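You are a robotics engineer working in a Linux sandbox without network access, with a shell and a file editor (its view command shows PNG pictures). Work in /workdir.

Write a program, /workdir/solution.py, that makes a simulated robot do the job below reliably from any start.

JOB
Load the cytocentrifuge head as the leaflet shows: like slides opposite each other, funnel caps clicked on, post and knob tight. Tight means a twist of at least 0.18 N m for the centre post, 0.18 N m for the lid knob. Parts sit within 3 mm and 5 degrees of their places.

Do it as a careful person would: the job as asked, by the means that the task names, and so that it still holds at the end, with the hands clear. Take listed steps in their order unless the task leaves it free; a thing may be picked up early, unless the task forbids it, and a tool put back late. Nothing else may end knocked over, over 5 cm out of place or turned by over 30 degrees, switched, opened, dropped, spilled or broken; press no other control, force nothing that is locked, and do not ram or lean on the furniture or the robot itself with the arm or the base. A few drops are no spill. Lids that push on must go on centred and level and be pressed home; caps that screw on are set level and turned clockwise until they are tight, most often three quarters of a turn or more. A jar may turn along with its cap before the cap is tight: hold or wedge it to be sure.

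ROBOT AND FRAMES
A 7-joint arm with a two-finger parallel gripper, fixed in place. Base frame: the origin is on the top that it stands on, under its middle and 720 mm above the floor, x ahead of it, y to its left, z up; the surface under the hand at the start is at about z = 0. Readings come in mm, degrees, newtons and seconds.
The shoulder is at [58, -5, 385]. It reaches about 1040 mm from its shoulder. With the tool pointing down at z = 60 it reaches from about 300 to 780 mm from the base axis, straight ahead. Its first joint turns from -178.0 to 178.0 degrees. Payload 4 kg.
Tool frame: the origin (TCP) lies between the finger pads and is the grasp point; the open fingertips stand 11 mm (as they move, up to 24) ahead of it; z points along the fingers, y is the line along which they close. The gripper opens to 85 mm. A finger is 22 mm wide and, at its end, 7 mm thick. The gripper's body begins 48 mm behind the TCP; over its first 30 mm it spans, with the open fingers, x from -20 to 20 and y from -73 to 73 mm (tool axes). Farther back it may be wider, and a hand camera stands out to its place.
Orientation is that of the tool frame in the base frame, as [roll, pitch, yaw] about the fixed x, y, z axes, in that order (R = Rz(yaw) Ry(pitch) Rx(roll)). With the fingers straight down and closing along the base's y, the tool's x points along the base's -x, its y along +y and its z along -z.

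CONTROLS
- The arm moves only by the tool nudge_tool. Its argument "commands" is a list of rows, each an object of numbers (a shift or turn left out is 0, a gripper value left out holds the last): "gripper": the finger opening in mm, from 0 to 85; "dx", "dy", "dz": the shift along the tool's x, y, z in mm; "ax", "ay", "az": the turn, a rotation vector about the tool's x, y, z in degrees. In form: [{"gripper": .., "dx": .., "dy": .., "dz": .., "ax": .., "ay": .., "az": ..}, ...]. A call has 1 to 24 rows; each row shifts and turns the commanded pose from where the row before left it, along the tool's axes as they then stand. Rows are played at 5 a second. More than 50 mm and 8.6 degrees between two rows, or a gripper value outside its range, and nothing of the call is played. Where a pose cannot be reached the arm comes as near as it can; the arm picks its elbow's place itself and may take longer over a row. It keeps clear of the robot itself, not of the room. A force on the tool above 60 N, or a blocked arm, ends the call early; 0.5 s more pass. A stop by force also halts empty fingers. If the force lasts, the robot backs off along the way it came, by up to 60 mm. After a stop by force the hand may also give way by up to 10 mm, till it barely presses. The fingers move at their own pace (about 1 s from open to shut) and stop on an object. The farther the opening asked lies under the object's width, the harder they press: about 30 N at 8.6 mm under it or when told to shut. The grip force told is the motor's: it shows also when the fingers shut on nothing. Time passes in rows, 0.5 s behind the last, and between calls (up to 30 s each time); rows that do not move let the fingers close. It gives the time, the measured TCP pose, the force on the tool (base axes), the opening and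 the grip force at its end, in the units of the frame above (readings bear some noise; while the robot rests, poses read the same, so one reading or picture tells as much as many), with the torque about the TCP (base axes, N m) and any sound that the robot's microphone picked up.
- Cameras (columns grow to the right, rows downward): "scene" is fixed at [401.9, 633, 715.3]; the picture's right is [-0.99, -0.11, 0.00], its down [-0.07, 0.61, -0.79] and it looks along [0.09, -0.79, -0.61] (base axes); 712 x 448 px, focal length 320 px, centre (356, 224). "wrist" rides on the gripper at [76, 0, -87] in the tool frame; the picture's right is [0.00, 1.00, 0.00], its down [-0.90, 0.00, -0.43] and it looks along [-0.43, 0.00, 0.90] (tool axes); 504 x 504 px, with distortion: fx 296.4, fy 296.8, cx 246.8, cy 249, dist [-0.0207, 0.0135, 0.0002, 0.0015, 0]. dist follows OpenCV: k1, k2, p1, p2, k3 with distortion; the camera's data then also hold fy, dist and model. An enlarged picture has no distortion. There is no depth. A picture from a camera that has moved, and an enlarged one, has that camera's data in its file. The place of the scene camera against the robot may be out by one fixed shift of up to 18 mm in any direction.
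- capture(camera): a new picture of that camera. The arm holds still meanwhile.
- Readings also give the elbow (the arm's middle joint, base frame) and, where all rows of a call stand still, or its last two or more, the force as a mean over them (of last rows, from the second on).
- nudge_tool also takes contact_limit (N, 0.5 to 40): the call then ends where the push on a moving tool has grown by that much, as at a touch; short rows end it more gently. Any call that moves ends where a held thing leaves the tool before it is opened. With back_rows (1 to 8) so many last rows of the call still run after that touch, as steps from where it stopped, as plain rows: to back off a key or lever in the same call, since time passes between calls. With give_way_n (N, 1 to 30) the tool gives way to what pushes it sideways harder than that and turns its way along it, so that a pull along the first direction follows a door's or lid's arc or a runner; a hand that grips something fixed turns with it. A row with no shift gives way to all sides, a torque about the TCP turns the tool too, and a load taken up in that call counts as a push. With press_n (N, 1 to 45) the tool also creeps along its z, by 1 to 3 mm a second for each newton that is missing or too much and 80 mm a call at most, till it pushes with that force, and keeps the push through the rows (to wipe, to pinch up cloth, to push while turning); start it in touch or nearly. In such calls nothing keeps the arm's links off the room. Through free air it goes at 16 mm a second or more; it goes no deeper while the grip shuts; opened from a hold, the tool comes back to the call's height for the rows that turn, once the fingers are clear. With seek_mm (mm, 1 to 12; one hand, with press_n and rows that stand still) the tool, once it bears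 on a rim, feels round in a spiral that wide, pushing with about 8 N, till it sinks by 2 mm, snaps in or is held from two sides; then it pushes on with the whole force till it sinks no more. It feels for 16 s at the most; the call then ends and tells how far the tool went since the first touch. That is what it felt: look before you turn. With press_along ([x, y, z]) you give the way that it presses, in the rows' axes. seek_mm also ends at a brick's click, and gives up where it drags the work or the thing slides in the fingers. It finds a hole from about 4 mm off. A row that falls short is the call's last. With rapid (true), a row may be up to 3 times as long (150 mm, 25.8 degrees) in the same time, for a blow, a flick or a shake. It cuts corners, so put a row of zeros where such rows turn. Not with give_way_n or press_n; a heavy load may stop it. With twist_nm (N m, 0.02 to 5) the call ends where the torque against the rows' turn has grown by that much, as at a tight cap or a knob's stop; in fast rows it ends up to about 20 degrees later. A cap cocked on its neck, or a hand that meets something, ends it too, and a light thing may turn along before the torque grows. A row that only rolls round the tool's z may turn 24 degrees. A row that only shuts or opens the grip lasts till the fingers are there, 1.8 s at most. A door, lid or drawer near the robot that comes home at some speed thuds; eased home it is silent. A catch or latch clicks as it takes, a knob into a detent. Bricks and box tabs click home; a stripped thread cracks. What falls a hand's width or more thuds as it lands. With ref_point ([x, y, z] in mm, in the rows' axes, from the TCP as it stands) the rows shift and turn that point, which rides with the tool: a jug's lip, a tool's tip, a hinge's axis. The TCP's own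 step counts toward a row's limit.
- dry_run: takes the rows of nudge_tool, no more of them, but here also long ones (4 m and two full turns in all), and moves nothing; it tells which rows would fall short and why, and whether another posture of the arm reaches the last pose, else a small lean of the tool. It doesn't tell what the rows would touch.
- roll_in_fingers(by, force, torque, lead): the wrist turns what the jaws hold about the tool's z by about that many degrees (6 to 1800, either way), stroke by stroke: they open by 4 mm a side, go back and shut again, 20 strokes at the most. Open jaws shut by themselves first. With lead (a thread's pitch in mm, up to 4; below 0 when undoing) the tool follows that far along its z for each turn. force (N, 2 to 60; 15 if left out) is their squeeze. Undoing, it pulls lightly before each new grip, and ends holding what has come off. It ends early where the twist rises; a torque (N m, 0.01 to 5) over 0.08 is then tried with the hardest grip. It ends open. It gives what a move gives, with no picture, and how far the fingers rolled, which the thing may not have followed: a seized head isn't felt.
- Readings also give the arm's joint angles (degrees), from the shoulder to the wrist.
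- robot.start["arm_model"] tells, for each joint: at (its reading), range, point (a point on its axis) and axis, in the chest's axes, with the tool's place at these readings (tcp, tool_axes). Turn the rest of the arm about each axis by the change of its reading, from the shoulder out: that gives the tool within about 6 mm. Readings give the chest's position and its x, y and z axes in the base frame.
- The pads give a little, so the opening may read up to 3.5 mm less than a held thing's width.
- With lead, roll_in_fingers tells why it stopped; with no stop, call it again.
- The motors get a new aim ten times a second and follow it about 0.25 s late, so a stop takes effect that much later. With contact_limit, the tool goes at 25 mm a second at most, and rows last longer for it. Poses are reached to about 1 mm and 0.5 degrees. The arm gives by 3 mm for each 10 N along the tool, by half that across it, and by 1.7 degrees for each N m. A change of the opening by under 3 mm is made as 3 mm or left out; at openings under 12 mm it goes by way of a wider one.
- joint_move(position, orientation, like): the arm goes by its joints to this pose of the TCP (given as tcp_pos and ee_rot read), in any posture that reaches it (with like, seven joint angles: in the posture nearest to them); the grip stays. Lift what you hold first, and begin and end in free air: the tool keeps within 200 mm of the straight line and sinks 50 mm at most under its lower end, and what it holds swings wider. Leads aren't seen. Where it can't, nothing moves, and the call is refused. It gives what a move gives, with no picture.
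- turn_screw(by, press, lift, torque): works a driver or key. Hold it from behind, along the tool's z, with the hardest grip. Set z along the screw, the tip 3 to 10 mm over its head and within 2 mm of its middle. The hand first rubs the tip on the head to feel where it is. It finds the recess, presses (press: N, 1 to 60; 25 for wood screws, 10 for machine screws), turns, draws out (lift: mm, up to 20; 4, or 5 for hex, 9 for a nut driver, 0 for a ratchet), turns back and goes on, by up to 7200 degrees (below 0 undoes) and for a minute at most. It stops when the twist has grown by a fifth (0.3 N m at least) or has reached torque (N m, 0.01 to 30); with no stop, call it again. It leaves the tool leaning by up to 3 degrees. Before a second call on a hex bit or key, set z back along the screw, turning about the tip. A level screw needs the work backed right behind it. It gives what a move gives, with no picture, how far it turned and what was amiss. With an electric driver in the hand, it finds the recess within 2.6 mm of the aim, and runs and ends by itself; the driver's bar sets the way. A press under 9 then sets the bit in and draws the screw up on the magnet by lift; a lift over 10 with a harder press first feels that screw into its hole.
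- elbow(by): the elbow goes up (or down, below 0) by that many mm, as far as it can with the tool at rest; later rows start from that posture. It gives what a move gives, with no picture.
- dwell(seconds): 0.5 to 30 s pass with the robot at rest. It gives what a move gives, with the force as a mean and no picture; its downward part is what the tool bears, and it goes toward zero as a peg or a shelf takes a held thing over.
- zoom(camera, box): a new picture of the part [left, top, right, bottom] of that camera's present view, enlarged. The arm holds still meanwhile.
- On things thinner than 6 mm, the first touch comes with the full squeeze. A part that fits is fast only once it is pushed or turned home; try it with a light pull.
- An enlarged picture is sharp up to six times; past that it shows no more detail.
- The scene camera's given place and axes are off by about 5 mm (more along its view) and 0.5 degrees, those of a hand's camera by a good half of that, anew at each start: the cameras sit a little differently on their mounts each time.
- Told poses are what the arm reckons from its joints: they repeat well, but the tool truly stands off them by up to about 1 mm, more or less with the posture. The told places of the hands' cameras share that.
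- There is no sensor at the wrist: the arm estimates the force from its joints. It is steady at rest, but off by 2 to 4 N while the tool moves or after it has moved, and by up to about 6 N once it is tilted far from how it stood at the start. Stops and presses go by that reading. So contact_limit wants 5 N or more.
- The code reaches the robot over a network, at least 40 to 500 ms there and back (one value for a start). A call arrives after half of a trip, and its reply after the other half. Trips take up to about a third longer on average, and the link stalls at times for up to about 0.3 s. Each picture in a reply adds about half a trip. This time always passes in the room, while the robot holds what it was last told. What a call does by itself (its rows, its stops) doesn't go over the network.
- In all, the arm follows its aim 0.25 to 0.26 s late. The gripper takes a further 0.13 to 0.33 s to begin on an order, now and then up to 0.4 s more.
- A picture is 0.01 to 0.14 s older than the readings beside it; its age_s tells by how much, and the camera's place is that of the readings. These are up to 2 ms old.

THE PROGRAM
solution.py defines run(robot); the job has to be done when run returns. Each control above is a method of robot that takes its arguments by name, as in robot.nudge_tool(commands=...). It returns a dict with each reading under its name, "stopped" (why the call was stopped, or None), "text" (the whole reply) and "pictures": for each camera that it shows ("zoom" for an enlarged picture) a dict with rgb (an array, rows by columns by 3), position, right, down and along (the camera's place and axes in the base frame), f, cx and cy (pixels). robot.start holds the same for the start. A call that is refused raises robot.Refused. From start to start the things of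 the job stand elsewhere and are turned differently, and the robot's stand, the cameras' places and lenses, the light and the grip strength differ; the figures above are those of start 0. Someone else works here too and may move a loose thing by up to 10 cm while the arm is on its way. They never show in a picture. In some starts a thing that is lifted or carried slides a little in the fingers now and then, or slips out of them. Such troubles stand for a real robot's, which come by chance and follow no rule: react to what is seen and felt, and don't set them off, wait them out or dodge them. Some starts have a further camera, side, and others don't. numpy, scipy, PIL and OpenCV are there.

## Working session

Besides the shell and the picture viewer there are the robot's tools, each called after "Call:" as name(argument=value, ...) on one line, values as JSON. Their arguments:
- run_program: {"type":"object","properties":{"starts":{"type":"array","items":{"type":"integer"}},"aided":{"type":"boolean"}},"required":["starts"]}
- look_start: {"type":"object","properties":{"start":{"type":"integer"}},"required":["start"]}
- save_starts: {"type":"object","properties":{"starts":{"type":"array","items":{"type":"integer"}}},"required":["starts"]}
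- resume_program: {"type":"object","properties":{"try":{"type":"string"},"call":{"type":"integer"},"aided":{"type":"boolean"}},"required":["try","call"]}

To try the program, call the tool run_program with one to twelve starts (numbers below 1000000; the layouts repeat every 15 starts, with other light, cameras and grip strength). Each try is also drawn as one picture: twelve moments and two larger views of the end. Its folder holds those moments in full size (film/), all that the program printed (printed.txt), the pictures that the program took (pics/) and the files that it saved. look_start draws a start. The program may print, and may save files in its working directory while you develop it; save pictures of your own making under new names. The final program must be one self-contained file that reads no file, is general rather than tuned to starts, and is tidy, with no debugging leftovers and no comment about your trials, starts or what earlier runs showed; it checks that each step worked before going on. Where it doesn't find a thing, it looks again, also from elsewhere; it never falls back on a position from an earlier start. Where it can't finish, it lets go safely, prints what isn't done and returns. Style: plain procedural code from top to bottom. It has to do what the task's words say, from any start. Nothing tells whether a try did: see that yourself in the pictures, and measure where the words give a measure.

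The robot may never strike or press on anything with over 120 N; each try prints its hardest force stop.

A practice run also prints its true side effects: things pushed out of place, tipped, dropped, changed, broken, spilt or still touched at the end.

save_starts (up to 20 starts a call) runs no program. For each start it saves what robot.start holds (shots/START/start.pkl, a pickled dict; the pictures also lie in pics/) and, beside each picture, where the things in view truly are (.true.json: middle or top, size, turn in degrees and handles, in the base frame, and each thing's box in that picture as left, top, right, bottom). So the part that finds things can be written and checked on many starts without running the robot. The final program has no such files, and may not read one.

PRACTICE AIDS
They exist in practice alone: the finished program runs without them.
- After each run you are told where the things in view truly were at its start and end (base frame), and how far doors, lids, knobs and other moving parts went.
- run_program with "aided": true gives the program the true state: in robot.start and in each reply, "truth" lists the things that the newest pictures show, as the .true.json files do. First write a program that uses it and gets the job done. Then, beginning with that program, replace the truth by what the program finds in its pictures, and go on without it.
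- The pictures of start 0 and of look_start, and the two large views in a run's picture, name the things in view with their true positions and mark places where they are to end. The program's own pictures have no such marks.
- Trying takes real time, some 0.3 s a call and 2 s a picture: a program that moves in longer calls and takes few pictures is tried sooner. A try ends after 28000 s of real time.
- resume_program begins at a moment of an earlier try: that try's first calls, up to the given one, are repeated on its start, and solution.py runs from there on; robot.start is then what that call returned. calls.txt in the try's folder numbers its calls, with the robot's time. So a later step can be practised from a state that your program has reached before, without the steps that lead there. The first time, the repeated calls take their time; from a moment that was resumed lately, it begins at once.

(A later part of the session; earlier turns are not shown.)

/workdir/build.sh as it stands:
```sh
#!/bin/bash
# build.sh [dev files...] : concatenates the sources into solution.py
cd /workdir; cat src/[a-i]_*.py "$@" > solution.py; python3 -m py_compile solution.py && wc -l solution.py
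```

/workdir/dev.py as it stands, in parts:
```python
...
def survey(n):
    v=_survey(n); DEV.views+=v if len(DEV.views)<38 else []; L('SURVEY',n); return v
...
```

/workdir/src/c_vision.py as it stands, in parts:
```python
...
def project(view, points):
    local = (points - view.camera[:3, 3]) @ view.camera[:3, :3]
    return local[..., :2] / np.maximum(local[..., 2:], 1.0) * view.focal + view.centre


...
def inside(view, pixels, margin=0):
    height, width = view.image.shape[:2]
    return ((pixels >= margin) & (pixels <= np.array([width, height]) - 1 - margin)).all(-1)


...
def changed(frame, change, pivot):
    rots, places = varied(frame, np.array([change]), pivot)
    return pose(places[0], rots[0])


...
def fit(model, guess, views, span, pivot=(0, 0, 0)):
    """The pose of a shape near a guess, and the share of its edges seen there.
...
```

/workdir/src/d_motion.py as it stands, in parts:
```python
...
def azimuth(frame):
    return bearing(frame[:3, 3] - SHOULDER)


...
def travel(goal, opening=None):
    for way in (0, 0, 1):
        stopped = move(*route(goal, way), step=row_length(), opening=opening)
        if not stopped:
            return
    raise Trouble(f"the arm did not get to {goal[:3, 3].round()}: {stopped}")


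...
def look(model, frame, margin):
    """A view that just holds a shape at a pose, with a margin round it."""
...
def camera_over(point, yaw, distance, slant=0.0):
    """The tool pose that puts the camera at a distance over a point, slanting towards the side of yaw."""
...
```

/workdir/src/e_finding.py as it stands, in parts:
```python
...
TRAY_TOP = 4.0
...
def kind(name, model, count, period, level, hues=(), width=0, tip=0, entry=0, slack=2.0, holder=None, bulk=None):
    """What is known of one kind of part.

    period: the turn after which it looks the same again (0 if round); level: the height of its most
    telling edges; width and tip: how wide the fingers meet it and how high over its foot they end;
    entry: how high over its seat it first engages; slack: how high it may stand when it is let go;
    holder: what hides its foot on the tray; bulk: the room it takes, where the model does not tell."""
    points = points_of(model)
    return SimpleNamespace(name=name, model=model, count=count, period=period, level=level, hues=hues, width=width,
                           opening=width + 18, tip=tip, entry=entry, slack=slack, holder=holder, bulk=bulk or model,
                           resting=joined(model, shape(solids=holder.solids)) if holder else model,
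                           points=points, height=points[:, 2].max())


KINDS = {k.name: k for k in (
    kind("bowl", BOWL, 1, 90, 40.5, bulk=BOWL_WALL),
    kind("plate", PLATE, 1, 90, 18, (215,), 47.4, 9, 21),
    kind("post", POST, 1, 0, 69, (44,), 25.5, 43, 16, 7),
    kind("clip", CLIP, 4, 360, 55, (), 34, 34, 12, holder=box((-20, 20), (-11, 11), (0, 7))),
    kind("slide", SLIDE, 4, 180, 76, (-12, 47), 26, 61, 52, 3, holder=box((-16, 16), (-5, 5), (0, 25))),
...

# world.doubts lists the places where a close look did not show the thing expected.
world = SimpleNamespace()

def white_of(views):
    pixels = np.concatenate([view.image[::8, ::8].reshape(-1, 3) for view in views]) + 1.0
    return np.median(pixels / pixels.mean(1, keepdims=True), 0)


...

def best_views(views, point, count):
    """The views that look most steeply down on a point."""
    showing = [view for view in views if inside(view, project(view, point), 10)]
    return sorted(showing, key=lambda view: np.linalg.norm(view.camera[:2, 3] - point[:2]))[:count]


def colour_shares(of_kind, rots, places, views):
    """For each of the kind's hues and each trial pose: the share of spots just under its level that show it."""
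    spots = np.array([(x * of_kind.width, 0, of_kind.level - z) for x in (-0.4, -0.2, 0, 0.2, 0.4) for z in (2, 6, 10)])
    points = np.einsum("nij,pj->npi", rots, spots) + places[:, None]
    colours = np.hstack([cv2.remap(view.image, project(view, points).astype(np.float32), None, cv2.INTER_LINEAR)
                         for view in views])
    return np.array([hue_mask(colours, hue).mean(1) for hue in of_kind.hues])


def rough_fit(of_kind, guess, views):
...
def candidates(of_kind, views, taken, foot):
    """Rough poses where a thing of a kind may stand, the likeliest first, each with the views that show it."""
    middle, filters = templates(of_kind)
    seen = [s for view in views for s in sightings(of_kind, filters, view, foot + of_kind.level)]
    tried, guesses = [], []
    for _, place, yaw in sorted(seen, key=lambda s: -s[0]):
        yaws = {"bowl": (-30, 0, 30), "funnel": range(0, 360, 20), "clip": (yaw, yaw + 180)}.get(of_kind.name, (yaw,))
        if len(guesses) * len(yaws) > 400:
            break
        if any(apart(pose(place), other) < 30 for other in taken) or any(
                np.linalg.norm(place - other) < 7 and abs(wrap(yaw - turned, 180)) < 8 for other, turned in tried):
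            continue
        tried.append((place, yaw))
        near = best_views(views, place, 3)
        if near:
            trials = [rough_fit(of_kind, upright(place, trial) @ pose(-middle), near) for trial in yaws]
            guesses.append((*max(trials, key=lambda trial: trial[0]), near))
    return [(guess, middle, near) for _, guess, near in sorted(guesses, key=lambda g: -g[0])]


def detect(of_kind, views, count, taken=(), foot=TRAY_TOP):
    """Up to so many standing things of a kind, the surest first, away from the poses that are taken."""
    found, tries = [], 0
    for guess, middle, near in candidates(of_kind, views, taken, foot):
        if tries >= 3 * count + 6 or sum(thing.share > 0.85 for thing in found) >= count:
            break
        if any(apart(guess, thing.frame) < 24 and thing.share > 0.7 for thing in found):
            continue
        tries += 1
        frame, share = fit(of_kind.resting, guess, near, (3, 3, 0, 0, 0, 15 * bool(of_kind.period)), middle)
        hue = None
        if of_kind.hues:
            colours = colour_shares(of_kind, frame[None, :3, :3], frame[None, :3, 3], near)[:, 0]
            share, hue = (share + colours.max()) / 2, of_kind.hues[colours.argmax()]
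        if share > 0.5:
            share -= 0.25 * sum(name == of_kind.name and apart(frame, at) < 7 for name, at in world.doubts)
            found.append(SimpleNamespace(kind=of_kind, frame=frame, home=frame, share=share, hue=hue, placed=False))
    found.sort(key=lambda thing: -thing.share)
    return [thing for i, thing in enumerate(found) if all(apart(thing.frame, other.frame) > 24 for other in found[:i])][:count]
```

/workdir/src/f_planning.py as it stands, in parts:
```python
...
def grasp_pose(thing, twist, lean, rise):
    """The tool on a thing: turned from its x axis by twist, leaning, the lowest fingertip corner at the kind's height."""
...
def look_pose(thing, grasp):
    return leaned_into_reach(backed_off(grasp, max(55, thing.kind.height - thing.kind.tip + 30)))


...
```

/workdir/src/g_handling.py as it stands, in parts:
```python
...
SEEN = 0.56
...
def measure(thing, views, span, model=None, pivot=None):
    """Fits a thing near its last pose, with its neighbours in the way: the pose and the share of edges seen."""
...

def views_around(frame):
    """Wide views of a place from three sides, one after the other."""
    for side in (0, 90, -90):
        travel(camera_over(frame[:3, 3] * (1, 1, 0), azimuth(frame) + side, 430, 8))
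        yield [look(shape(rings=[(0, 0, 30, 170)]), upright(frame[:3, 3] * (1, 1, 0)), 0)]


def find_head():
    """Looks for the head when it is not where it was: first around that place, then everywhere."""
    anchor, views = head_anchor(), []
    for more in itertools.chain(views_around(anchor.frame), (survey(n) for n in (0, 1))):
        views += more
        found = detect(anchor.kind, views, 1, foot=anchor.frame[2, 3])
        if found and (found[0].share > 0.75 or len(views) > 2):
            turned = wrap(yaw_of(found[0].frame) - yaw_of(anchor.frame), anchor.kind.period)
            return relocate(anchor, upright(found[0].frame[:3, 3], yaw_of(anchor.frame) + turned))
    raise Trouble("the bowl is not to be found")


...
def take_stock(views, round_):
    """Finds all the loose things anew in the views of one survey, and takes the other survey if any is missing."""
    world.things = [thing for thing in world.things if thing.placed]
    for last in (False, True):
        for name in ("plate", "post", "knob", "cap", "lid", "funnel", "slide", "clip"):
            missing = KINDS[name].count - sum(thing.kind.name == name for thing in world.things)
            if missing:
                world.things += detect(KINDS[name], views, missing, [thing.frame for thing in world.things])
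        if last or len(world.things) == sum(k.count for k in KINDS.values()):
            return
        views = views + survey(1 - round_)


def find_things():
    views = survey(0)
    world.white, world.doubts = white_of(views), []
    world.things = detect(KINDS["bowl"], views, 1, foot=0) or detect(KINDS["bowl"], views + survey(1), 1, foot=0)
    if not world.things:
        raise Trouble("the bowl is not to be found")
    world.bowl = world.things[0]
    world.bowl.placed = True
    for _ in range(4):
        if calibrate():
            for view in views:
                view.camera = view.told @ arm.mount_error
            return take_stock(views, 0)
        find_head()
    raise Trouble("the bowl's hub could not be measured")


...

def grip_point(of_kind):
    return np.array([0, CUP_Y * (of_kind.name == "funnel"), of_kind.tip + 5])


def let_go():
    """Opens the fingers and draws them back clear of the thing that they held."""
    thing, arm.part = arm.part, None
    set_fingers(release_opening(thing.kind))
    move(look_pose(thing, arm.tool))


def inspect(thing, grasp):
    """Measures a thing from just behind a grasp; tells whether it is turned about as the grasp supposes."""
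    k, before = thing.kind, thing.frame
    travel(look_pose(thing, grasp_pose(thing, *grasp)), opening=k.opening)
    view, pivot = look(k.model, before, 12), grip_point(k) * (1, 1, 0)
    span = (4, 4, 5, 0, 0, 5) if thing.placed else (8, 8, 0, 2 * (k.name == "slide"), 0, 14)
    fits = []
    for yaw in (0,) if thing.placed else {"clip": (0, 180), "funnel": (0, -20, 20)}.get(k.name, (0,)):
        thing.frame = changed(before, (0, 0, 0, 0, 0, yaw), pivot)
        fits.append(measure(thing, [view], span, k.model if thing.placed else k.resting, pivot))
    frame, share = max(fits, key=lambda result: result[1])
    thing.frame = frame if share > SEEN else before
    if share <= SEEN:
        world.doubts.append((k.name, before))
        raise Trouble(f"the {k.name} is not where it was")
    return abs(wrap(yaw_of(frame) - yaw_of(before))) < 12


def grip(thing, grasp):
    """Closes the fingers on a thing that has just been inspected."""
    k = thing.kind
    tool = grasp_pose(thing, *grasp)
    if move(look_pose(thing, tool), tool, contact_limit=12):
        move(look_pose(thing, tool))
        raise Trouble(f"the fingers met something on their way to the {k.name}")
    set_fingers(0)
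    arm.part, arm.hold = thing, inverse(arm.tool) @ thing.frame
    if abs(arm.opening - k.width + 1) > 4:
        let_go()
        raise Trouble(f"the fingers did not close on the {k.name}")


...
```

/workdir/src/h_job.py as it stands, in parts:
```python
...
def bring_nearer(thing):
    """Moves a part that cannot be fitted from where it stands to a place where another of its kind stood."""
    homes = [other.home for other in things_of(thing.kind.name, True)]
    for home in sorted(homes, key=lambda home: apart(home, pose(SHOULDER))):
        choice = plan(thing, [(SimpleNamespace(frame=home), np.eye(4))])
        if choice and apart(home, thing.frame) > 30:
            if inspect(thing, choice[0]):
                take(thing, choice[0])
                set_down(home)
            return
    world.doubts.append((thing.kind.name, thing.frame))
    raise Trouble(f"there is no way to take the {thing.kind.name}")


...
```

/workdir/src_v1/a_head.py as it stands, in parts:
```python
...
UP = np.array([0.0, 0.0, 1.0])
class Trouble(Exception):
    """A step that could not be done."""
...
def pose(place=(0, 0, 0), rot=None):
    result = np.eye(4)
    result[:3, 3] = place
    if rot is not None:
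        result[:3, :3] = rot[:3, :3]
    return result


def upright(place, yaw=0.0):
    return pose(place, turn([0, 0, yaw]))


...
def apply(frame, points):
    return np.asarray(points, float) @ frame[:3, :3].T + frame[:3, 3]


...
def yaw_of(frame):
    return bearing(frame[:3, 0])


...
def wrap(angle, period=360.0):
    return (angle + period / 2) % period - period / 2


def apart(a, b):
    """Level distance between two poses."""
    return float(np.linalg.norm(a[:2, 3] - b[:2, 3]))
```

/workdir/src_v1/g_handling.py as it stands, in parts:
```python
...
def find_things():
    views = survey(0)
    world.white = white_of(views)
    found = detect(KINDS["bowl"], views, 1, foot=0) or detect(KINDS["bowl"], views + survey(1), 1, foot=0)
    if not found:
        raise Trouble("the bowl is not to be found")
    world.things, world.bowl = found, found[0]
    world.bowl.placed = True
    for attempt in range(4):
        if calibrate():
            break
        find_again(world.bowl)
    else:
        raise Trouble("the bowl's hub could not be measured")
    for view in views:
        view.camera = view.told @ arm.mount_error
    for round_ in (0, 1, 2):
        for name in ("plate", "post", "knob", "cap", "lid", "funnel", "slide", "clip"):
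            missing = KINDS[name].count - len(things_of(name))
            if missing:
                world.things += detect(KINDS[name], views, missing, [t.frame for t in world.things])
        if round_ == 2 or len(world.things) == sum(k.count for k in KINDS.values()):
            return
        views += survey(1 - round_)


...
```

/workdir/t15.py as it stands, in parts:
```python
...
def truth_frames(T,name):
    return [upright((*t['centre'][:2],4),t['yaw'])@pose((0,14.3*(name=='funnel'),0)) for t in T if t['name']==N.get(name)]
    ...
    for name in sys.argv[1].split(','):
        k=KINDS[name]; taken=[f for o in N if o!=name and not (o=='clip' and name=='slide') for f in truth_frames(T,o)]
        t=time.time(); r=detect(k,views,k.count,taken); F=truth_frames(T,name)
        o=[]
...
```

View /workdir/v/a.png

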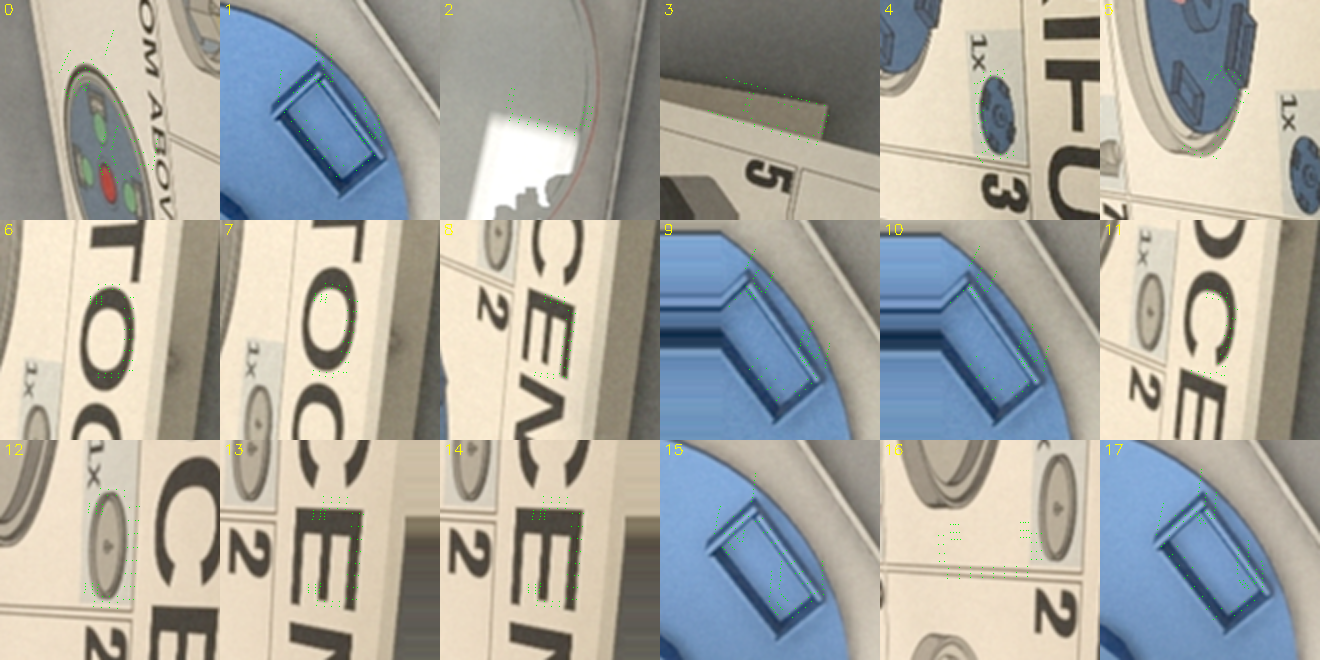

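```bash
cd /workdir; python - <<'E'
s=open('src/e_finding.py').read()
s=s.replace("# world.doubts lists the places where a close look did not show the thing expected.\n","")
s=s.replace("points=points, height=points[:, 2].max())","points=points, height=points[:, 2].max(), radius=np.linalg.norm(points[:, :2], axis=1).max())")
i=s.index('def best_views'); j=s.index('def colour_shares')
s=s[:i]+'''def best_views(views, point, count):
    """The views that look most steeply down on a point, each from another place."""
    chosen = []
    for view in sorted(views, key=lambda view: np.linalg.norm(view.camera[:2, 3] - point[:2])):
        if (len(chosen) < count and all(apart(view.camera, other.camera) > 10 for other in chosen)
                and inside(view, project(view, point), 14)):
            chosen.append(view)
    return chosen


def overlaps(frame, things):
    return any(apart(frame, thing.frame) < max(24, thing.kind.radius) for thing in things)


'''+s[j:]
s=s.replace("if any(apart(pose(place), other) < 30 for other in taken) or any(","if overlaps(pose(place), taken) or any(")
i=s.index('def detect')
s=s[:i]+'''def detect(of_kind, views, count, taken=(), foot=TRAY_TOP):
    """What the views show of standing things of a kind, the likeliest first, away from the things taken.

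    A find is sure if two views bear it out well. The search ends at so many sure ones."""
    found, tries = [], 0
    for guess, middle, near in candidates(of_kind, views, taken, foot):
        if tries >= 3 * count + 6 or sum(thing.sure for thing in found) >= count:
            break
        if overlaps(guess, [thing for thing in found if thing.share > 0.7]):
            continue
        tries += 1
        frame, share = fit(of_kind.resting, guess, near, (3, 3, 0, 0, 0, 15 * bool(of_kind.period)), middle)
        hue = None
        if of_kind.hues:
            colours = colour_shares(of_kind, frame[None, :3, :3], frame[None, :3, 3], near)[:, 0]
            share, hue = (share + colours.max()) / 2, of_kind.hues[colours.argmax()]
        share *= 1 if len(near) > 1 else 0.85
        if share > 0.42:
            found.append(SimpleNamespace(kind=of_kind, frame=frame, home=frame, share=share, sure=share > 0.86,
                                         hue=hue, placed=False))
    found.sort(key=lambda thing: -thing.share)
    return [thing for i, thing in enumerate(found) if not overlaps(thing.frame, found[:i])]
'''
open('src/e_finding.py','w').write(s)

s=open('src/g_handling.py').read()
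s=s.replace('''def views_around(frame):''','''def measure_loose(thing):
    """Measures a loose thing in a new view, also as if it were turned otherwise; tells whether it is there."""
    k, before = thing.kind, thing.frame
    view, pivot = look(k.model, before, 12), grip_point(k) * (1, 1, 0)
    fits = []
    for yaw in {"clip": (0, 180), "funnel": (0, -20, 20)}.get(k.name, (0,)):
        thing.frame = changed(before, (0, 0, 0, 0, 0, yaw), pivot)
        fits.append(measure(thing, [view], (8, 8, 0, 2 * (k.name == "slide"), 0, 14), k.resting, pivot))
    frame, share = max(fits, key=lambda result: result[1])
    thing.frame = frame if share > SEEN else before
    return share > SEEN


def confirmed(thing):
    """Checks a doubtful find in enlarged views from high above, before the hand goes down to it."""
    for side in (0, 70):
        travel(camera_over(apply(thing.frame, 30 * UP), azimuth(thing.frame) + side, 400, 12))
        if measure_loose(thing):
            thing.frame = upright(thing.frame[:3, 3], yaw_of(thing.frame))
            return True
    return False


def views_around(frame):''')
s=s.replace("if found and (found[0].share > 0.75 or len(views) > 2):","if found and found[0].share > (0.7 if len(views) < 3 else 0.55):")
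s=s.replace('''            if missing:
                world.things += detect(KINDS[name], views, missing, [thing.frame for thing in world.things])
''','''            for thing in detect(KINDS[name], views, missing, world.things)[:missing + 3] if missing else ():
                if missing and (thing.sure or confirmed(thing)) and not overlaps(thing.frame, world.things):
                    world.things.append(thing)
                    missing -= 1
''')
s=s.replace("world.white, world.doubts = white_of(views), []","world.white = white_of(views)")
s=s.replace('''    world.things = detect(KINDS["bowl"], views, 1, foot=0) or detect(KINDS["bowl"], views + survey(1), 1, foot=0)
    if not world.things:
''','''    world.things = detect(KINDS["bowl"], views, 1, foot=0)[:1]
    if not world.things or world.things[0].share < 0.65:
        world.things = detect(KINDS["bowl"], views + survey(1), 1, foot=0)[:1]
    if not world.things:
''')
i=s.index('def inspect(thing, grasp)'); j=s.index('def grip(thing, grasp)')
s=s[:i]+'''def inspect(thing, grasp):
    """Measures a thing from just behind a grasp; tells whether it is turned about as the grasp supposes."""
    k, before = thing.kind, thing.frame
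    travel(look_pose(thing, grasp_pose(thing, *grasp)), opening=k.opening)
    if thing.placed:
        frame, share = measure(thing, [look(k.model, before, 12)], (4, 4, 5, 0, 0, 5))
        thing.frame = frame if share > SEEN else before
    if not (share > SEEN if thing.placed else measure_loose(thing)):
        raise Trouble(f"the {k.name} is not where it was")
    return abs(wrap(yaw_of(thing.frame) - yaw_of(before))) < 12


'''+s[j:]
i=s.index('def grip_point'); j=s.index('def let_go')
gp=s[i:j]; s=s[:i]+s[j:]
s=s.replace("def measure_loose",gp+"def measure_loose")
open('src/g_handling.py','w').write(s)
s=open('src/h_job.py').read()
s=s.replace("    world.doubts.append((thing.kind.name, thing.frame))\n","")
open('src/h_job.py','w').write(s)
s=open('t15.py').read()
s=s.replace("taken=[f for o in N if o!=name and not (o=='clip' and name=='slide') for f in truth_frames(T,o)]","taken=[SimpleNamespace(frame=f,kind=KINDS[o]) for o in N if o!=name and not (o=='clip' and name=='slide') for f in truth_frames(T,o)]")
s=s.replace("r=detect(k,views,k.count,taken);","r=detect(k,views,k.count,taken,0 if name=='bowl' else 4)[:k.count+3];")
open('t15.py','w').write(s)
E
./build.sh; export OMP_NUM_THREADS=1 OPENBLAS_NUM_THREADS=1; (python t15.py bowl,plate,lid,funnel,slide,clip 015 016 > o1.txt & python t15.py bowl,slide,clip 008 > o2.txt; wait); cat o1.txt o2.txt | sed 's/FALSE@[-0-9,]*/F/g; s/ y-\?[0-9])/)/g'
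```

```text
1338 solution.py
runs/015_start0/survey.pkl 18
    bowl 7s 0.85(0)
    plate 6s 0.84(1) | 0.58 F
    lid 5s 0.81(1) | 0.49 F | 0.43 F
    funnel 3s 1.00(1) | 1.00(1) | 0.98(0) | 0.95(1)
    slide 5s 0.98(1) | 0.94(1) | 0.94(1) | 0.88(1)
    clip 8s 0.94(2) | 0.89(0) | 0.86(0) | 0.86(1) | 0.60 F
runs/015_start6/survey.pkl 18
    bowl 6s 0.92(1)
    plate 7s 0.87(1)
    lid 5s 0.72(1) | 0.47 F | 0.46 F | 0.44 F
    funnel 3s 1.00(1) | 1.00(0) | 1.00(1) | 1.00(1)
    slide 5s 0.98(0) | 0.96(0) | 0.93(0) | 0.92(1)
    clip 10s 0.89(1) | 0.86(2) | 0.84(1) | 0.81(0) | 0.67 F | 0.67 F | 0.57 F
runs/016_start0/survey.pkl 18
    bowl 6s 0.85(0) | 0.52 F
    plate 7s 0.83(1) | 0.68 F
    lid 5s 0.78(1) | 0.45 F
    funnel 3s 1.00(0) | 1.00(1) | 0.98(0) | 0.98(1)
    slide 5s 1.00(1) | 0.93(1) | 0.93(1) | 0.93(1)
    clip 8s 1.00(2) | 0.86(1) | 0.81(0) | 0.81(1) | 0.64 F | 0.62 F | 0.60 F
runs/016_start1/survey.pkl 18
    bowl 6s 0.82(0) | 0.42 F
    plate 10s 0.81(0) | 0.49 F
    lid 5s 0.96(1)
    funnel 4s 0.85(0) | 0.85(1) | 0.85(1) | 0.85(1) | 0.61 F | 0.52 F | 0.49 F
    slide 4s 0.94(1) | 0.94(2) | 0.68 F | 0.56 F | 0.53(2) | 0.52 F | 0.49(3 y-15)
    clip 9s 0.94(0) | 0.91(0) | 0.87(1) | 0.71(2) | 0.61 F | 0.60 F | 0.59 F
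runs/016_start2/survey.pkl 18
    bowl 6s 0.75(2) | 0.48 F | 0.43 F
    plate 8s 0.84(0) | 0.57 F
    lid 5s 0.75(0) | 0.46 F
    funnel 3s 0.98(1) | 0.98(1) | 0.98(1) | 0.85(1) | 0.63 F | 0.50 F | 0.47 F
    slide 6s 0.94(1) | 0.91(1) | 0.91(1) | 0.82(1) | 0.73 F | 0.57 F | 0.49 F
    clip 8s 1.00(1) | 0.89(0) | 0.88(1) | 0.85(0) | 0.65 F | 0.64 F | 0.60 F
runs/016_start3/survey.pkl 18
    bowl 6s 0.85(2)
    plate 9s 0.83(2)
    lid 4s 0.94(1)
    funnel 3s 0.85(2) | 0.85(2) | 0.85(4) | 0.85(1) | 0.57 F | 0.55 F | 0.53 F
    slide 5s 0.93(1) | 0.88(2) | 0.83(4) | 0.83 F | 0.71(3) | 0.43 F
    clip 8s 0.94(2) | 0.94(2) | 0.91(4) | 0.71(2) | 0.59 F | 0.58 F | 0.57 F
runs/008_start11/data.pkl 18
    bowl 8s 0.85(5 y17)
    slide 5s 0.94(7) | 0.94(7) | 0.90 F | 0.81 F | 0.73 F
    clip 8s 0.78(5) | 0.77(6) | 0.75(5) | 0.70(5) | 0.59 F | 0.57 F | 0.53 F
runs/008_start12/data.pkl 18
    bowl 6s 0.90(4)
    slide 5s 0.91(6) | 0.85(5) | 0.82(4) | 0.77(5) | 0.72 F | 0.54 F | 0.49 F
    clip 8s 0.84(3) | 0.82(4) | 0.82(4) | 0.82(3) | 0.54 F | 0.52 F | 0.51 F
runs/008_start14/data.pkl 18
    bowl 6s 0.60(7 y13)
    slide 5s 0.77(3) | 0.76(6) | 0.73(3) | 0.72(5) | 0.67 F | 0.43 F
    clip 8s 0.77(4) | 0.70(4) | 0.65 F | 0.64(5) | 0.64 F | 0.62(4) | 0.55 F
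runs/008_start4/data.pkl 18
    bowl 7s 0.67(4)
    slide 5s 0.86(3) | 0.82(2) | 0.67(6) | 0.55 F | 0.53(4) | 0.48 F
    clip 8s 0.79(2) | 0.74(3) | 0.71(3) | 0.65 F | 0.55 F | 0.52 F | 0.50 F MISS@672,0
runs/008_start6/data.pkl 18
    bowl 6s 0.79(2 y-13) | 0.50 F
    slide 4s 0.96(1) | 0.93(2) | 0.93(2) | 0.90(4)
    clip 10s 0.83(1) | 0.75(2) | 0.58(2) | 0.57(2) | 0.57 F | 0.55 F | 0.53 F
runs/008_start8/data.pkl 18
    bowl 7s 0.74(4 y10)
    slide 6s 0.93(6) | 0.80(5) | 0.76 F | 0.76(3) | 0.72(3)
    clip 9s 0.96(3) | 0.79(3) | 0.78(3) | 0.76(4) | 0.67 F | 0.64 F | 0.51 F
```

Call:
run_program(starts=[4,5,6,7,8,9,10,11,12,13])

```text
start 4: the program ran to its end; ended at 1038 s after 432 calls; force stops 0; side effects: none; picture: runs/017_start4/film.png
truly, at the start (base frame, mm): rotor bowl middle [450.0, -27.0, 26.0], turned 40.0 degrees; carrier plate middle [580.0, 177.0, 16.0], turned 45.0 degrees; slide clip middle [672.0, 0.0, 33.0], turned 45.0 degrees; cell slide middle [628.0, 44.0, 42.0], turned 45.0 degrees; sample funnel middle [288.0, -411.0, 37.0], turned 44.0 degrees; slide clip middle [721.0, 49.0, 33.0], turned 45.0 degrees; cell slide middle [727.0, 143.0, 42.0], turned 45.0 degrees; sample funnel middle [338.0, -362.0, 37.0], turned 44.0 degrees; slide clip middle [771.0, 99.0, 33.0], turned 45.0 degrees; cell slide middle [677.0, 93.0, 42.0], turned 45.0 degrees; sample funnel middle [388.0, -313.0, 37.0], turned 44.0 degrees; slide clip middle [820.0, 148.0, 33.0], turned 45.0 degrees; cell slide middle [776.0, 192.0, 42.0], turned 45.0 degrees; sample funnel middle [438.0, -264.0, 37.0], turned 44.0 degrees; rotor lid middle [205.0, -234.0, 52.0], turned 44.0 degrees; funnel cap middle [386.0, -197.0, 10.0], turned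 44.0 degrees
truly, at the end (base frame, mm): rotor bowl middle [450.0, -27.0, 26.0], turned 40.0 degrees; carrier plate middle [450.0, -27.0, 24.0], turned 40.0 degrees; slide clip middle [504.0, 19.0, 47.0], turned -50.0 degrees; cell slide middle [403.0, 30.0, 62.0], turned 41.0 degrees; sample funnel middle [492.0, 8.0, 57.0], turned -50.0 degrees; slide clip middle [496.0, -80.0, 47.0], turned -140.0 degrees; cell slide middle [394.0, -74.0, 62.0], turned 130.0 degrees; sample funnel middle [409.0, -62.0, 57.0], turned 130.0 degrees; slide clip middle [405.0, 27.0, 47.0], turned 41.0 degrees; cell slide middle [498.0, -83.0, 62.0], turned -140.0 degrees; sample funnel middle [415.0, 15.0, 57.0], turned 41.0 degrees; slide clip middle [397.0, -72.0, 47.0], turned 130.0 degrees; cell slide middle [508.0, 21.0, 62.0], turned -50.0 degrees; sample funnel middle [486.0, -67.0, 57.0], turned -140.0 degrees; rotor lid middle [451.0, -27.0, 80.0], turned 100.0 degrees; funnel cap middle [413.0, -59.0, 87.0], turned 109.0 degrees
the cap is not where it was
the head is loaded
real 2512 s

start 5: the program ran to its end; ended at 1043 s after 434 calls; force stops 0; side effects: none; picture: runs/017_start5/film.png
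truly, at the start (base frame, mm): rotor bowl middle [523.0, -42.0, 26.0], turned 135.0 degrees; carrier plate middle [326.0, 87.0, 16.0], turned 133.0 degrees; slide clip middle [505.0, 174.0, 33.0], turned 133.0 degrees; cell slide middle [460.0, 131.0, 42.0], turned 133.0 degrees; sample funnel middle [894.0, -199.0, 37.0], turned 139.0 degrees; slide clip middle [457.0, 225.0, 33.0], turned 133.0 degrees; cell slide middle [363.0, 233.0, 42.0], turned 133.0 degrees; sample funnel middle [841.0, -153.0, 37.0], turned 139.0 degrees; slide clip middle [408.0, 275.0, 33.0], turned 133.0 degrees; cell slide middle [412.0, 182.0, 42.0], turned 133.0 degrees; sample funnel middle [788.0, -108.0, 37.0], turned 139.0 degrees; slide clip middle [360.0, 326.0, 33.0], turned 133.0 degrees; cell slide middle [315.0, 283.0, 42.0], turned 133.0 degrees; sample funnel middle [735.0, -62.0, 37.0], turned 139.0 degrees; rotor lid middle [724.0, -296.0, 52.0], turned 139.0 degrees; funnel cap middle [672.0, -119.0, 10.0], turned 139.0 degrees
truly, at the end (base frame, mm): rotor bowl middle [524.0, -43.0, 26.0], turned 135.0 degrees; carrier plate middle [524.0, -43.0, 24.0], turned 135.0 degrees; slide clip middle [475.0, 7.0, 47.0], turned 46.0 degrees; cell slide middle [472.0, -95.0, 62.0], turned 135.0 degrees; sample funnel middle [486.0, -3.0, 57.0], turned 46.0 degrees; slide clip middle [475.0, -92.0, 47.0], turned 135.0 degrees; cell slide middle [577.0, -94.0, 62.0], turned -135.0 degrees; sample funnel middle [563.0, -4.0, 57.0], turned -45.0 degrees; slide clip middle [574.0, 7.0, 47.0], turned -45.0 degrees; cell slide middle [577.0, 9.0, 62.0], turned -45.0 degrees; sample funnel middle [563.0, -80.0, 57.0], turned -135.0 degrees; slide clip middle [574.0, -92.0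, 47.0], turned -135.0 degrees; cell slide middle [472.0, 10.0, 62.0], turned 46.0 degrees; sample funnel middle [486.0, -82.0, 57.0], turned 135.0 degrees; rotor lid middle [524.0, -43.0, 80.0], turned 170.0 degrees; funnel cap middle [490.0, -7.0, 87.0], turned 104.0 degrees
the head is loaded
real 2552 s

start 6: the program ran to its end; ended at 1144 s after 446 calls; force stops 0; side effects: none; picture: runs/017_start6/film.png
truly, at the start (base frame, mm): rotor bowl middle [501.0, -57.0, 26.0], turned 135.0 degrees; carrier plate middle [282.0, 56.0, 16.0], turned 133.0 degrees; slide clip middle [462.0, 142.0, 33.0], turned 133.0 degrees; cell slide middle [416.0, 100.0, 42.0], turned 133.0 degrees; sample funnel middle [879.0, -301.0, 37.0], turned 128.0 degrees; slide clip middle [414.0, 193.0, 33.0], turned 133.0 degrees; cell slide middle [321.0, 202.0, 42.0], turned 133.0 degrees; sample funnel middle [836.0, -247.0, 37.0], turned 128.0 degrees; slide clip middle [366.0, 244.0, 33.0], turned 133.0 degrees; cell slide middle [369.0, 151.0, 42.0], turned 133.0 degrees; sample funnel middle [792.0, -192.0, 37.0], turned 128.0 degrees; slide clip middle [319.0, 295.0, 33.0], turned 133.0 degrees; cell slide middle [273.0, 253.0, 42.0], turned 133.0 degrees; sample funnel middle [749.0, -137.0, 37.0], turned 128.0 degrees; rotor lid middle [694.0, -365.0, 52.0], turned 128.0 degrees; funnel cap middle [676.0, -182.0, 10.0], turned 128.0 degrees
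truly, at the end (base frame, mm): rotor bowl middle [501.0, -57.0, 26.0], turned 135.0 degrees; carrier plate middle [501.0, -57.0, 24.0], turned 135.0 degrees; slide clip middle [451.0, -7.0, 47.0], turned 45.0 degrees; cell slide middle [555.0, -109.0, 62.0], turned -135.0 degrees; sample funnel middle [463.0, -18.0, 57.0], turned 45.0 degrees; slide clip middle [452.0, -107.0, 47.0], turned 135.0 degrees; cell slide middle [450.0, -110.0, 62.0], turned 135.0 degrees; sample funnel middle [540.0, -18.0, 57.0], turned -45.0 degrees; slide clip middle [552.0, -106.0, 47.0], turned -135.0 degrees; cell slide middle [449.0, -5.0, 62.0], turned 45.0 degrees; sample funnel middle [541.0, -95.0, 57.0], turned -135.0 degrees; slide clip middle [551.0, -7.0, 47.0], turned -45.0 degrees; cell slide middle [553.0, -4.0, 62.0], turned -45.0 degrees; sample funnel middle [464.0, -96.0, 57.0], turned 135.0 degrees; rotor lid middle [502.0, -58.0, 80.0], turned 144.0 degrees; funnel cap middle [467.0, -22.0, 87.0], turned 92.0 degrees
the fingers did not close on the cap
the head is loaded
real 2744 s

start 7: the program ran to its end; ended at 1112 s after 424 calls; force stops 0; side effects: none; picture: runs/017_start7/film.png
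truly, at the start (base frame, mm): rotor bowl middle [559.0, -78.0, 26.0], turned 135.0 degrees; carrier plate middle [357.0, 61.0, 16.0], turned 131.0 degrees; slide clip middle [540.0, 140.0, 33.0], turned 131.0 degrees; cell slide middle [493.0, 99.0, 42.0], turned 131.0 degrees; sample funnel middle [929.0, -252.0, 37.0], turned 138.0 degrees; slide clip middle [494.0, 193.0, 33.0], turned 131.0 degrees; sample funnel middle [878.0, -204.0, 37.0], turned 138.0 degrees; slide clip middle [449.0, 246.0, 33.0], turned 131.0 degrees; sample funnel middle [826.0, -157.0, 37.0], turned 138.0 degrees; slide clip middle [403.0, 299.0, 33.0], turned 131.0 degrees; cell slide middle [356.0, 258.0, 42.0], turned 131.0 degrees; sample funnel middle [774.0, -110.0, 37.0], turned 138.0 degrees; rotor lid middle [757.0, -344.0, 52.0], turned 138.0 degrees; funnel cap middle [710.0, -166.0, 10.0], turned 138.0 degrees; funnel cap middle [672.0, -208.0, 10.0], turned 138.0 degrees; funnel cap middle [633.0, -250.0, 10.0], turned 138.0 degrees
truly, at the end (base frame, mm): rotor bowl middle [559.0, -78.0, 26.0], turned 135.0 degrees; carrier plate middle [559.0, -78.0, 24.0], turned 135.0 degrees; slide clip middle [510.0, -28.0, 47.0], turned 45.0 degrees; cell slide middle [508.0, -130.0, 62.0], turned 135.0 degrees; sample funnel middle [521.0, -38.0, 57.0], turned 45.0 degrees; slide clip middle [510.0, -127.0, 47.0], turned 135.0 degrees; cell slide middle [612.0, -129.0, 62.0], turned -135.0 degrees; sample funnel middle [521.0, -117.0, 57.0], turned 135.0 degrees; slide clip middle [609.0, -28.0, 47.0], turned -45.0 degrees; cell slide middle [612.0, -26.0, 62.0], turned -45.0 degrees; sample funnel middle [599.0, -40.0, 57.0], turned -45.0 degrees; slide clip middle [609.0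, -127.0, 47.0], turned -135.0 degrees; cell slide middle [507.0, -25.0, 62.0], turned 45.0 degrees; sample funnel middle [599.0, -116.0, 57.0], turned -135.0 degrees; rotor lid middle [560.0, -78.0, 80.0], turned 147.0 degrees; funnel cap middle [525.0, -42.0, 87.0], turned 102.0 degrees
the head is loaded
real 2668 s

start 8: the program ran to its end; ended at 1160 s after 433 calls; force stops 0; side effects: none; picture: runs/017_start8/film.png
truly, at the start (base frame, mm): rotor bowl middle [547.0, -17.0, 26.0], turned 138.0 degrees; carrier plate middle [323.0, 93.0, 16.0], turned 136.0 degrees; slide clip middle [498.0, 189.0, 33.0], turned 136.0 degrees; cell slide middle [455.0, 144.0, 42.0], turned 136.0 degrees; sample funnel middle [906.0, -217.0, 37.0], turned 136.0 degrees; slide clip middle [448.0, 238.0, 33.0], turned 136.0 degrees; cell slide middle [354.0, 241.0, 42.0], turned 136.0 degrees; sample funnel middle [856.0, -169.0, 37.0], turned 136.0 degrees; slide clip middle [397.0, 286.0, 33.0], turned 136.0 degrees; cell slide middle [405.0, 193.0, 42.0], turned 136.0 degrees; sample funnel middle [806.0, -120.0, 37.0], turned 136.0 degrees; slide clip middle [347.0, 334.0, 33.0], turned 136.0 degrees; cell slide middle [304.0, 290.0, 42.0], turned 136.0 degrees; sample funnel middle [755.0, -71.0, 37.0], turned 136.0 degrees; rotor lid middle [731.0, -304.0, 52.0], turned 136.0 degrees; funnel cap middle [690.0, -125.0, 10.0], turned 136.0 degrees
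truly, at the end (base frame, mm): rotor bowl middle [548.0, -17.0, 26.0], turned 138.0 degrees; carrier plate middle [548.0, -17.0, 24.0], turned 138.0 degrees; slide clip middle [496.0, 31.0, 47.0], turned 48.0 degrees; cell slide middle [498.0, -71.0, 62.0], turned 138.0 degrees; sample funnel middle [508.0, 21.0, 57.0], turned 48.0 degrees; slide clip middle [501.0, -69.0, 47.0], turned 138.0 degrees; cell slide middle [603.0, -66.0, 62.0], turned -133.0 degrees; sample funnel middle [585.0, 23.0, 57.0], turned -42.0 degrees; slide clip middle [595.0, 35.0, 47.0], turned -42.0 degrees; cell slide middle [598.0, 38.0, 62.0], turned -42.0 degrees; sample funnel middle [589.0, -53.0, 57.0], turned -133.0 degrees; slide clip middle [600.0, -64.0, 47.0], turned -133.0 degrees; cell slide middle [494.0, 34.0, 62.0], turned 48.0 degrees; sample funnel middle [512.0, -57.0, 57.0], turned 138.0 degrees; rotor lid middle [549.0, -17.0, 80.0], turned 160.0 degrees; funnel cap middle [513.0, 17.0, 87.0], turned 109.0 degrees
the head is loaded
real 2769 s

start 9: the program ran to its end; ended at 1084 s after 460 calls; force stops 0; side effects: none; picture: runs/017_start9/film.png
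truly, at the start (base frame, mm): rotor bowl middle [500.0, -72.0, 26.0], turned 138.0 degrees; carrier plate middle [298.0, 54.0, 16.0], turned 137.0 degrees; slide clip middle [471.0, 153.0, 33.0], turned 137.0 degrees; cell slide middle [429.0, 108.0, 42.0], turned 137.0 degrees; sample funnel middle [865.0, -255.0, 37.0], turned 137.0 degrees; slide clip middle [419.0, 201.0, 33.0], turned 137.0 degrees; cell slide middle [326.0, 203.0, 42.0], turned 137.0 degrees; sample funnel middle [814.0, -208.0, 37.0], turned 137.0 degrees; slide clip middle [368.0, 248.0, 33.0], turned 137.0 degrees; cell slide middle [377.0, 155.0, 42.0], turned 137.0 degrees; sample funnel middle [762.0, -160.0, 37.0], turned 137.0 degrees; slide clip middle [317.0, 296.0, 33.0], turned 137.0 degrees; cell slide middle [274.0, 250.0, 42.0], turned 137.0 degrees; sample funnel middle [711.0, -113.0, 37.0], turned 137.0 degrees; rotor lid middle [693.0, -347.0, 52.0], turned 137.0 degrees; funnel cap middle [646.0, -168.0, 10.0], turned 137.0 degrees
truly, at the end (base frame, mm): rotor bowl middle [501.0, -72.0, 26.0], turned 138.0 degrees; carrier plate middle [501.0, -73.0, 24.0], turned 138.0 degrees; slide clip middle [448.0, -26.0, 47.0], turned 49.0 degrees; cell slide middle [451.0, -127.0, 62.0], turned 138.0 degrees; sample funnel middle [460.0, -36.0, 57.0], turned 49.0 degrees; slide clip middle [453.0, -125.0, 47.0], turned 138.0 degrees; cell slide middle [556.0, -122.0, 62.0], turned -132.0 degrees; sample funnel middle [536.0, -32.0, 57.0], turned -42.0 degrees; slide clip middle [547.0, -20.0, 47.0], turned -42.0 degrees; cell slide middle [550.0, -18.0, 62.0], turned -42.0 degrees; sample funnel middle [542.0, -108.0, 57.0], turned -132.0 degrees; slide clip middle [553.0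, -119.0, 47.0], turned -132.0 degrees; cell slide middle [445.0, -23.0, 62.0], turned 49.0 degrees; sample funnel middle [464.0, -113.0, 57.0], turned 138.0 degrees; rotor lid middle [501.0, -73.0, 80.0], turned 150.0 degrees; funnel cap middle [464.0, -40.0, 87.0], turned 117.0 degrees
the fingers did not close on the knob
the head is loaded
real 2643 s

start 10: the program ran to its end; ended at 837 s after 332 calls; force stops 0; side effects: none; picture: runs/017_start10/film.png
truly, at the start (base frame, mm): rotor bowl middle [518.0, -55.0, 26.0], turned 133.0 degrees; carrier plate middle [318.0, 100.0, 16.0], turned 132.0 degrees; slide clip middle [499.0, 184.0, 33.0], turned 132.0 degrees; cell slide middle [453.0, 142.0, 42.0], turned 132.0 degrees; sample funnel middle [914.0, -230.0, 37.0], turned 136.0 degrees; slide clip middle [452.0, 235.0, 33.0], turned 132.0 degrees; cell slide middle [359.0, 245.0, 42.0], turned 132.0 degrees; sample funnel middle [864.0, -182.0, 37.0], turned 136.0 degrees; slide clip middle [405.0, 287.0, 33.0], turned 132.0 degrees; cell slide middle [406.0, 194.0, 42.0], turned 132.0 degrees; sample funnel middle [814.0, -133.0, 37.0], turned 136.0 degrees; slide clip middle [357.0, 339.0, 33.0], turned 132.0 degrees; cell slide middle [312.0, 297.0, 42.0], turned 132.0 degrees; sample funnel middle [764.0, -84.0, 37.0], turned 136.0 degrees; rotor lid middle [739.0, -317.0, 52.0], turned 136.0 degrees; funnel cap middle [698.0, -138.0, 10.0], turned 136.0 degrees
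truly, at the end (base frame, mm): rotor bowl middle [518.0, -55.0, 26.0], turned 133.0 degrees; carrier plate middle [518.0, -55.0, 24.0], turned 132.0 degrees; slide clip middle [471.0, -4.0, 47.0], turned 42.0 degrees; cell slide middle [463.0, -106.0, 62.0], turned 132.0 degrees; sample funnel middle [902.0, -169.0, 18.0], turned 122.0 degrees; slide clip middle [466.0, -103.0, 47.0], turned 132.0 degrees; cell slide middle [469.0, 0.0, 62.0], turned 43.0 degrees; sample funnel middle [806.0, -52.0, 12.0], turned 107.0 degrees; slide clip middle [566.0, -107.0, 47.0], turned -137.0 degrees; cell slide middle [572.0, -6.0, 62.0], turned -48.0 degrees; sample funnel middle [555.0, -95.0, 57.0], turned -137.0 degrees; slide clip middle [570.0, -8.0, 47.0], turned -48.0 degrees; cell slide middle [569.0, -109.0, 62.0], turned -137.0 degrees; sample funnel middle [558.0, -19.0, 57.0], turned -48.0 degrees; rotor lid middle [732.0, -294.0, 52.0], turned 139.0 degrees; funnel cap middle [678.0, -120.0, 10.0], turned 142.0 degrees
the funnel is not where it was
the arm did not get to [ 197. -376.  335.]: fell short
not done: funnels, caps, lid, knob
real 1727 s

start 11: the program ran to its end; ended at 111 s after 49 calls; force stops 0; side effects: none; picture: runs/017_start11/film.png
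truly, at the start (base frame, mm): rotor bowl middle [559.0, -7.0, 26.0], turned 135.0 degrees; carrier plate middle [361.0, 118.0, 16.0], turned 138.0 degrees; slide clip middle [533.0, 219.0, 33.0], turned 138.0 degrees; sample funnel middle [958.0, -182.0, 37.0], turned 142.0 degrees; slide clip middle [481.0, 266.0, 33.0], turned 138.0 degrees; cell slide middle [387.0, 267.0, 42.0], turned 138.0 degrees; sample funnel middle [902.0, -140.0, 37.0], turned 142.0 degrees; slide clip middle [429.0, 313.0, 33.0], turned 138.0 degrees; sample funnel middle [847.0, -97.0, 37.0], turned 142.0 degrees; slide clip middle [377.0, 360.0, 33.0], turned 138.0 degrees; cell slide middle [335.0, 313.0, 42.0], turned 138.0 degrees; sample funnel middle [791.0, -54.0, 37.0], turned 142.0 degrees; rotor lid middle [794.0, -289.0, 52.0], turned 142.0 degrees; funnel cap middle [732.0, -115.0, 10.0], turned 142.0 degrees; funnel cap middle [697.0, -160.0, 10.0], turned 142.0 degrees; funnel cap middle [662.0, -206.0, 10.0], turned 142.0 degrees
truly, at the end (base frame, mm): rotor bowl middle [559.0, -7.0, 26.0], turned 135.0 degrees; carrier plate middle [361.0, 118.0, 16.0], turned 138.0 degrees; slide clip middle [533.0, 219.0, 33.0], turned 138.0 degrees; sample funnel middle [958.0, -182.0, 37.0], turned 142.0 degrees; slide clip middle [481.0, 266.0, 33.0], turned 138.0 degrees; cell slide middle [387.0, 267.0, 42.0], turned 138.0 degrees; sample funnel middle [902.0, -140.0, 37.0], turned 142.0 degrees; slide clip middle [429.0, 313.0, 33.0], turned 138.0 degrees; sample funnel middle [847.0, -97.0, 37.0], turned 142.0 degrees; slide clip middle [377.0, 360.0, 33.0], turned 138.0 degrees; cell slide middle [335.0, 313.0, 42.0], turned 138.0 degrees; sample funnel middle [791.0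, -54.0, 37.0], turned 142.0 degrees; rotor lid middle [794.0, -289.0, 52.0], turned 142.0 degrees; funnel cap middle [732.0, -115.0, 10.0], turned 142.0 degrees; funnel cap middle [697.0, -160.0, 10.0], turned 142.0 degrees; funnel cap middle [662.0, -206.0, 10.0], turned 142.0 degrees
the arm did not get to [1135. -233.  389.]: fell short
not done: plate, post, clips, slides, funnels, caps, lid, knob
real 221 s

start 12: the program ran to its end; ended at 1123 s after 419 calls; force stops 0; side effects: none; picture: runs/017_start12/film.png
truly, at the start (base frame, mm): rotor bowl middle [523.0, -42.0, 26.0], turned 135.0 degrees; carrier plate middle [303.0, 92.0, 16.0], turned 129.0 degrees; slide clip middle [488.0, 164.0, 33.0], turned 129.0 degrees; cell slide middle [440.0, 125.0, 42.0], turned 129.0 degrees; sample funnel middle [899.0, -249.0, 37.0], turned 129.0 degrees; slide clip middle [445.0, 219.0, 33.0], turned 129.0 degrees; cell slide middle [353.0, 234.0, 42.0], turned 129.0 degrees; sample funnel middle [855.0, -194.0, 37.0], turned 129.0 degrees; slide clip middle [401.0, 273.0, 33.0], turned 129.0 degrees; cell slide middle [396.0, 180.0, 42.0], turned 129.0 degrees; sample funnel middle [811.0, -140.0, 37.0], turned 129.0 degrees; slide clip middle [357.0, 328.0, 33.0], turned 129.0 degrees; cell slide middle [309.0, 289.0, 42.0], turned 129.0 degrees; sample funnel middle [767.0, -85.0, 37.0], turned 129.0 degrees; rotor lid middle [715.0, -314.0, 52.0], turned 129.0 degrees; funnel cap middle [695.0, -131.0, 10.0], turned 129.0 degrees
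truly, at the end (base frame, mm): rotor bowl middle [457.0, -75.0, 26.0], turned 133.0 degrees; carrier plate middle [458.0, -75.0, 24.0], turned 133.0 degrees; slide clip middle [410.0, -24.0, 47.0], turned 43.0 degrees; cell slide middle [404.0, -126.0, 62.0], turned 133.0 degrees; sample funnel middle [421.0, -35.0, 57.0], turned 43.0 degrees; slide clip middle [406.0, -123.0, 47.0], turned 133.0 degrees; cell slide middle [408.0, -20.0, 62.0], turned 43.0 degrees; sample funnel middle [498.0, -38.0, 57.0], turned -47.0 degrees; slide clip middle [506.0, -126.0, 47.0], turned -137.0 degrees; cell slide middle [512.0, -24.0, 62.0], turned -47.0 degrees; sample funnel middle [496.0, -114.0, 57.0], turned -137.0 degrees; slide clip middle [509.0, -27.0, 47.0], turned -47.0 degrees; cell slide middle [510.0, -129.0, 62.0], turned -137.0 degrees; sample funnel middle [418.0, -113.0, 57.0], turned 133.0 degrees; rotor lid middle [458.0, -75.0, 80.0], turned 137.0 degrees; funnel cap middle [425.0, -39.0, 87.0], turned 93.0 degrees
the head is loaded
real 2643 s

start 13: the program ran to its end; ended at 1231 s after 441 calls; force stops 0; side effects: none; picture: runs/017_start13/film.png
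truly, at the start (base frame, mm): rotor bowl middle [528.0, -30.0, 26.0], turned 138.0 degrees; carrier plate middle [303.0, 83.0, 16.0], turned 134.0 degrees; slide clip middle [482.0, 171.0, 33.0], turned 134.0 degrees; cell slide middle [437.0, 128.0, 42.0], turned 134.0 degrees; sample funnel middle [904.0, -245.0, 37.0], turned 131.0 degrees; slide clip middle [433.0, 222.0, 33.0], turned 134.0 degrees; cell slide middle [340.0, 229.0, 42.0], turned 134.0 degrees; sample funnel middle [859.0, -192.0, 37.0], turned 131.0 degrees; slide clip middle [385.0, 272.0, 33.0], turned 134.0 degrees; cell slide middle [388.0, 179.0, 42.0], turned 134.0 degrees; sample funnel middle [813.0, -139.0, 37.0], turned 131.0 degrees; slide clip middle [337.0, 323.0, 33.0], turned 134.0 degrees; cell slide middle [292.0, 280.0, 42.0], turned 134.0 degrees; sample funnel middle [768.0, -86.0, 37.0], turned 131.0 degrees; rotor lid middle [722.0, -316.0, 52.0], turned 131.0 degrees; funnel cap middle [697.0, -133.0, 10.0], turned 131.0 degrees
truly, at the end (base frame, mm): rotor bowl middle [576.0, 33.0, 26.0], turned 137.0 degrees; carrier plate middle [577.0, 33.0, 24.0], turned 137.0 degrees; slide clip middle [529.0, -19.0, 47.0], turned 137.0 degrees; cell slide middle [527.0, -22.0, 62.0], turned 137.0 degrees; sample funnel middle [540.0, -7.0, 57.0], turned 137.0 degrees; slide clip middle [526.0, 81.0, 47.0], turned 47.0 degrees; cell slide middle [524.0, 84.0, 62.0], turned 47.0 degrees; sample funnel middle [537.0, 70.0, 57.0], turned 47.0 degrees; slide clip middle [625.0, 84.0, 47.0], turned -43.0 degrees; cell slide middle [628.0, 88.0, 62.0], turned -43.0 degrees; sample funnel middle [615.0, 72.0, 57.0], turned -43.0 degrees; slide clip middle [628.0, -15.0, 47.0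], turned -133.0 degrees; cell slide middle [631.0, -17.0, 62.0], turned -133.0 degrees; sample funnel middle [617.0, -4.0, 57.0], turned -133.0 degrees; rotor lid middle [577.0, 33.0, 80.0], turned 153.0 degrees; funnel cap middle [544.0, -3.0, 87.0], turned -167.0 degrees
the head is loaded
real 2846 s
```

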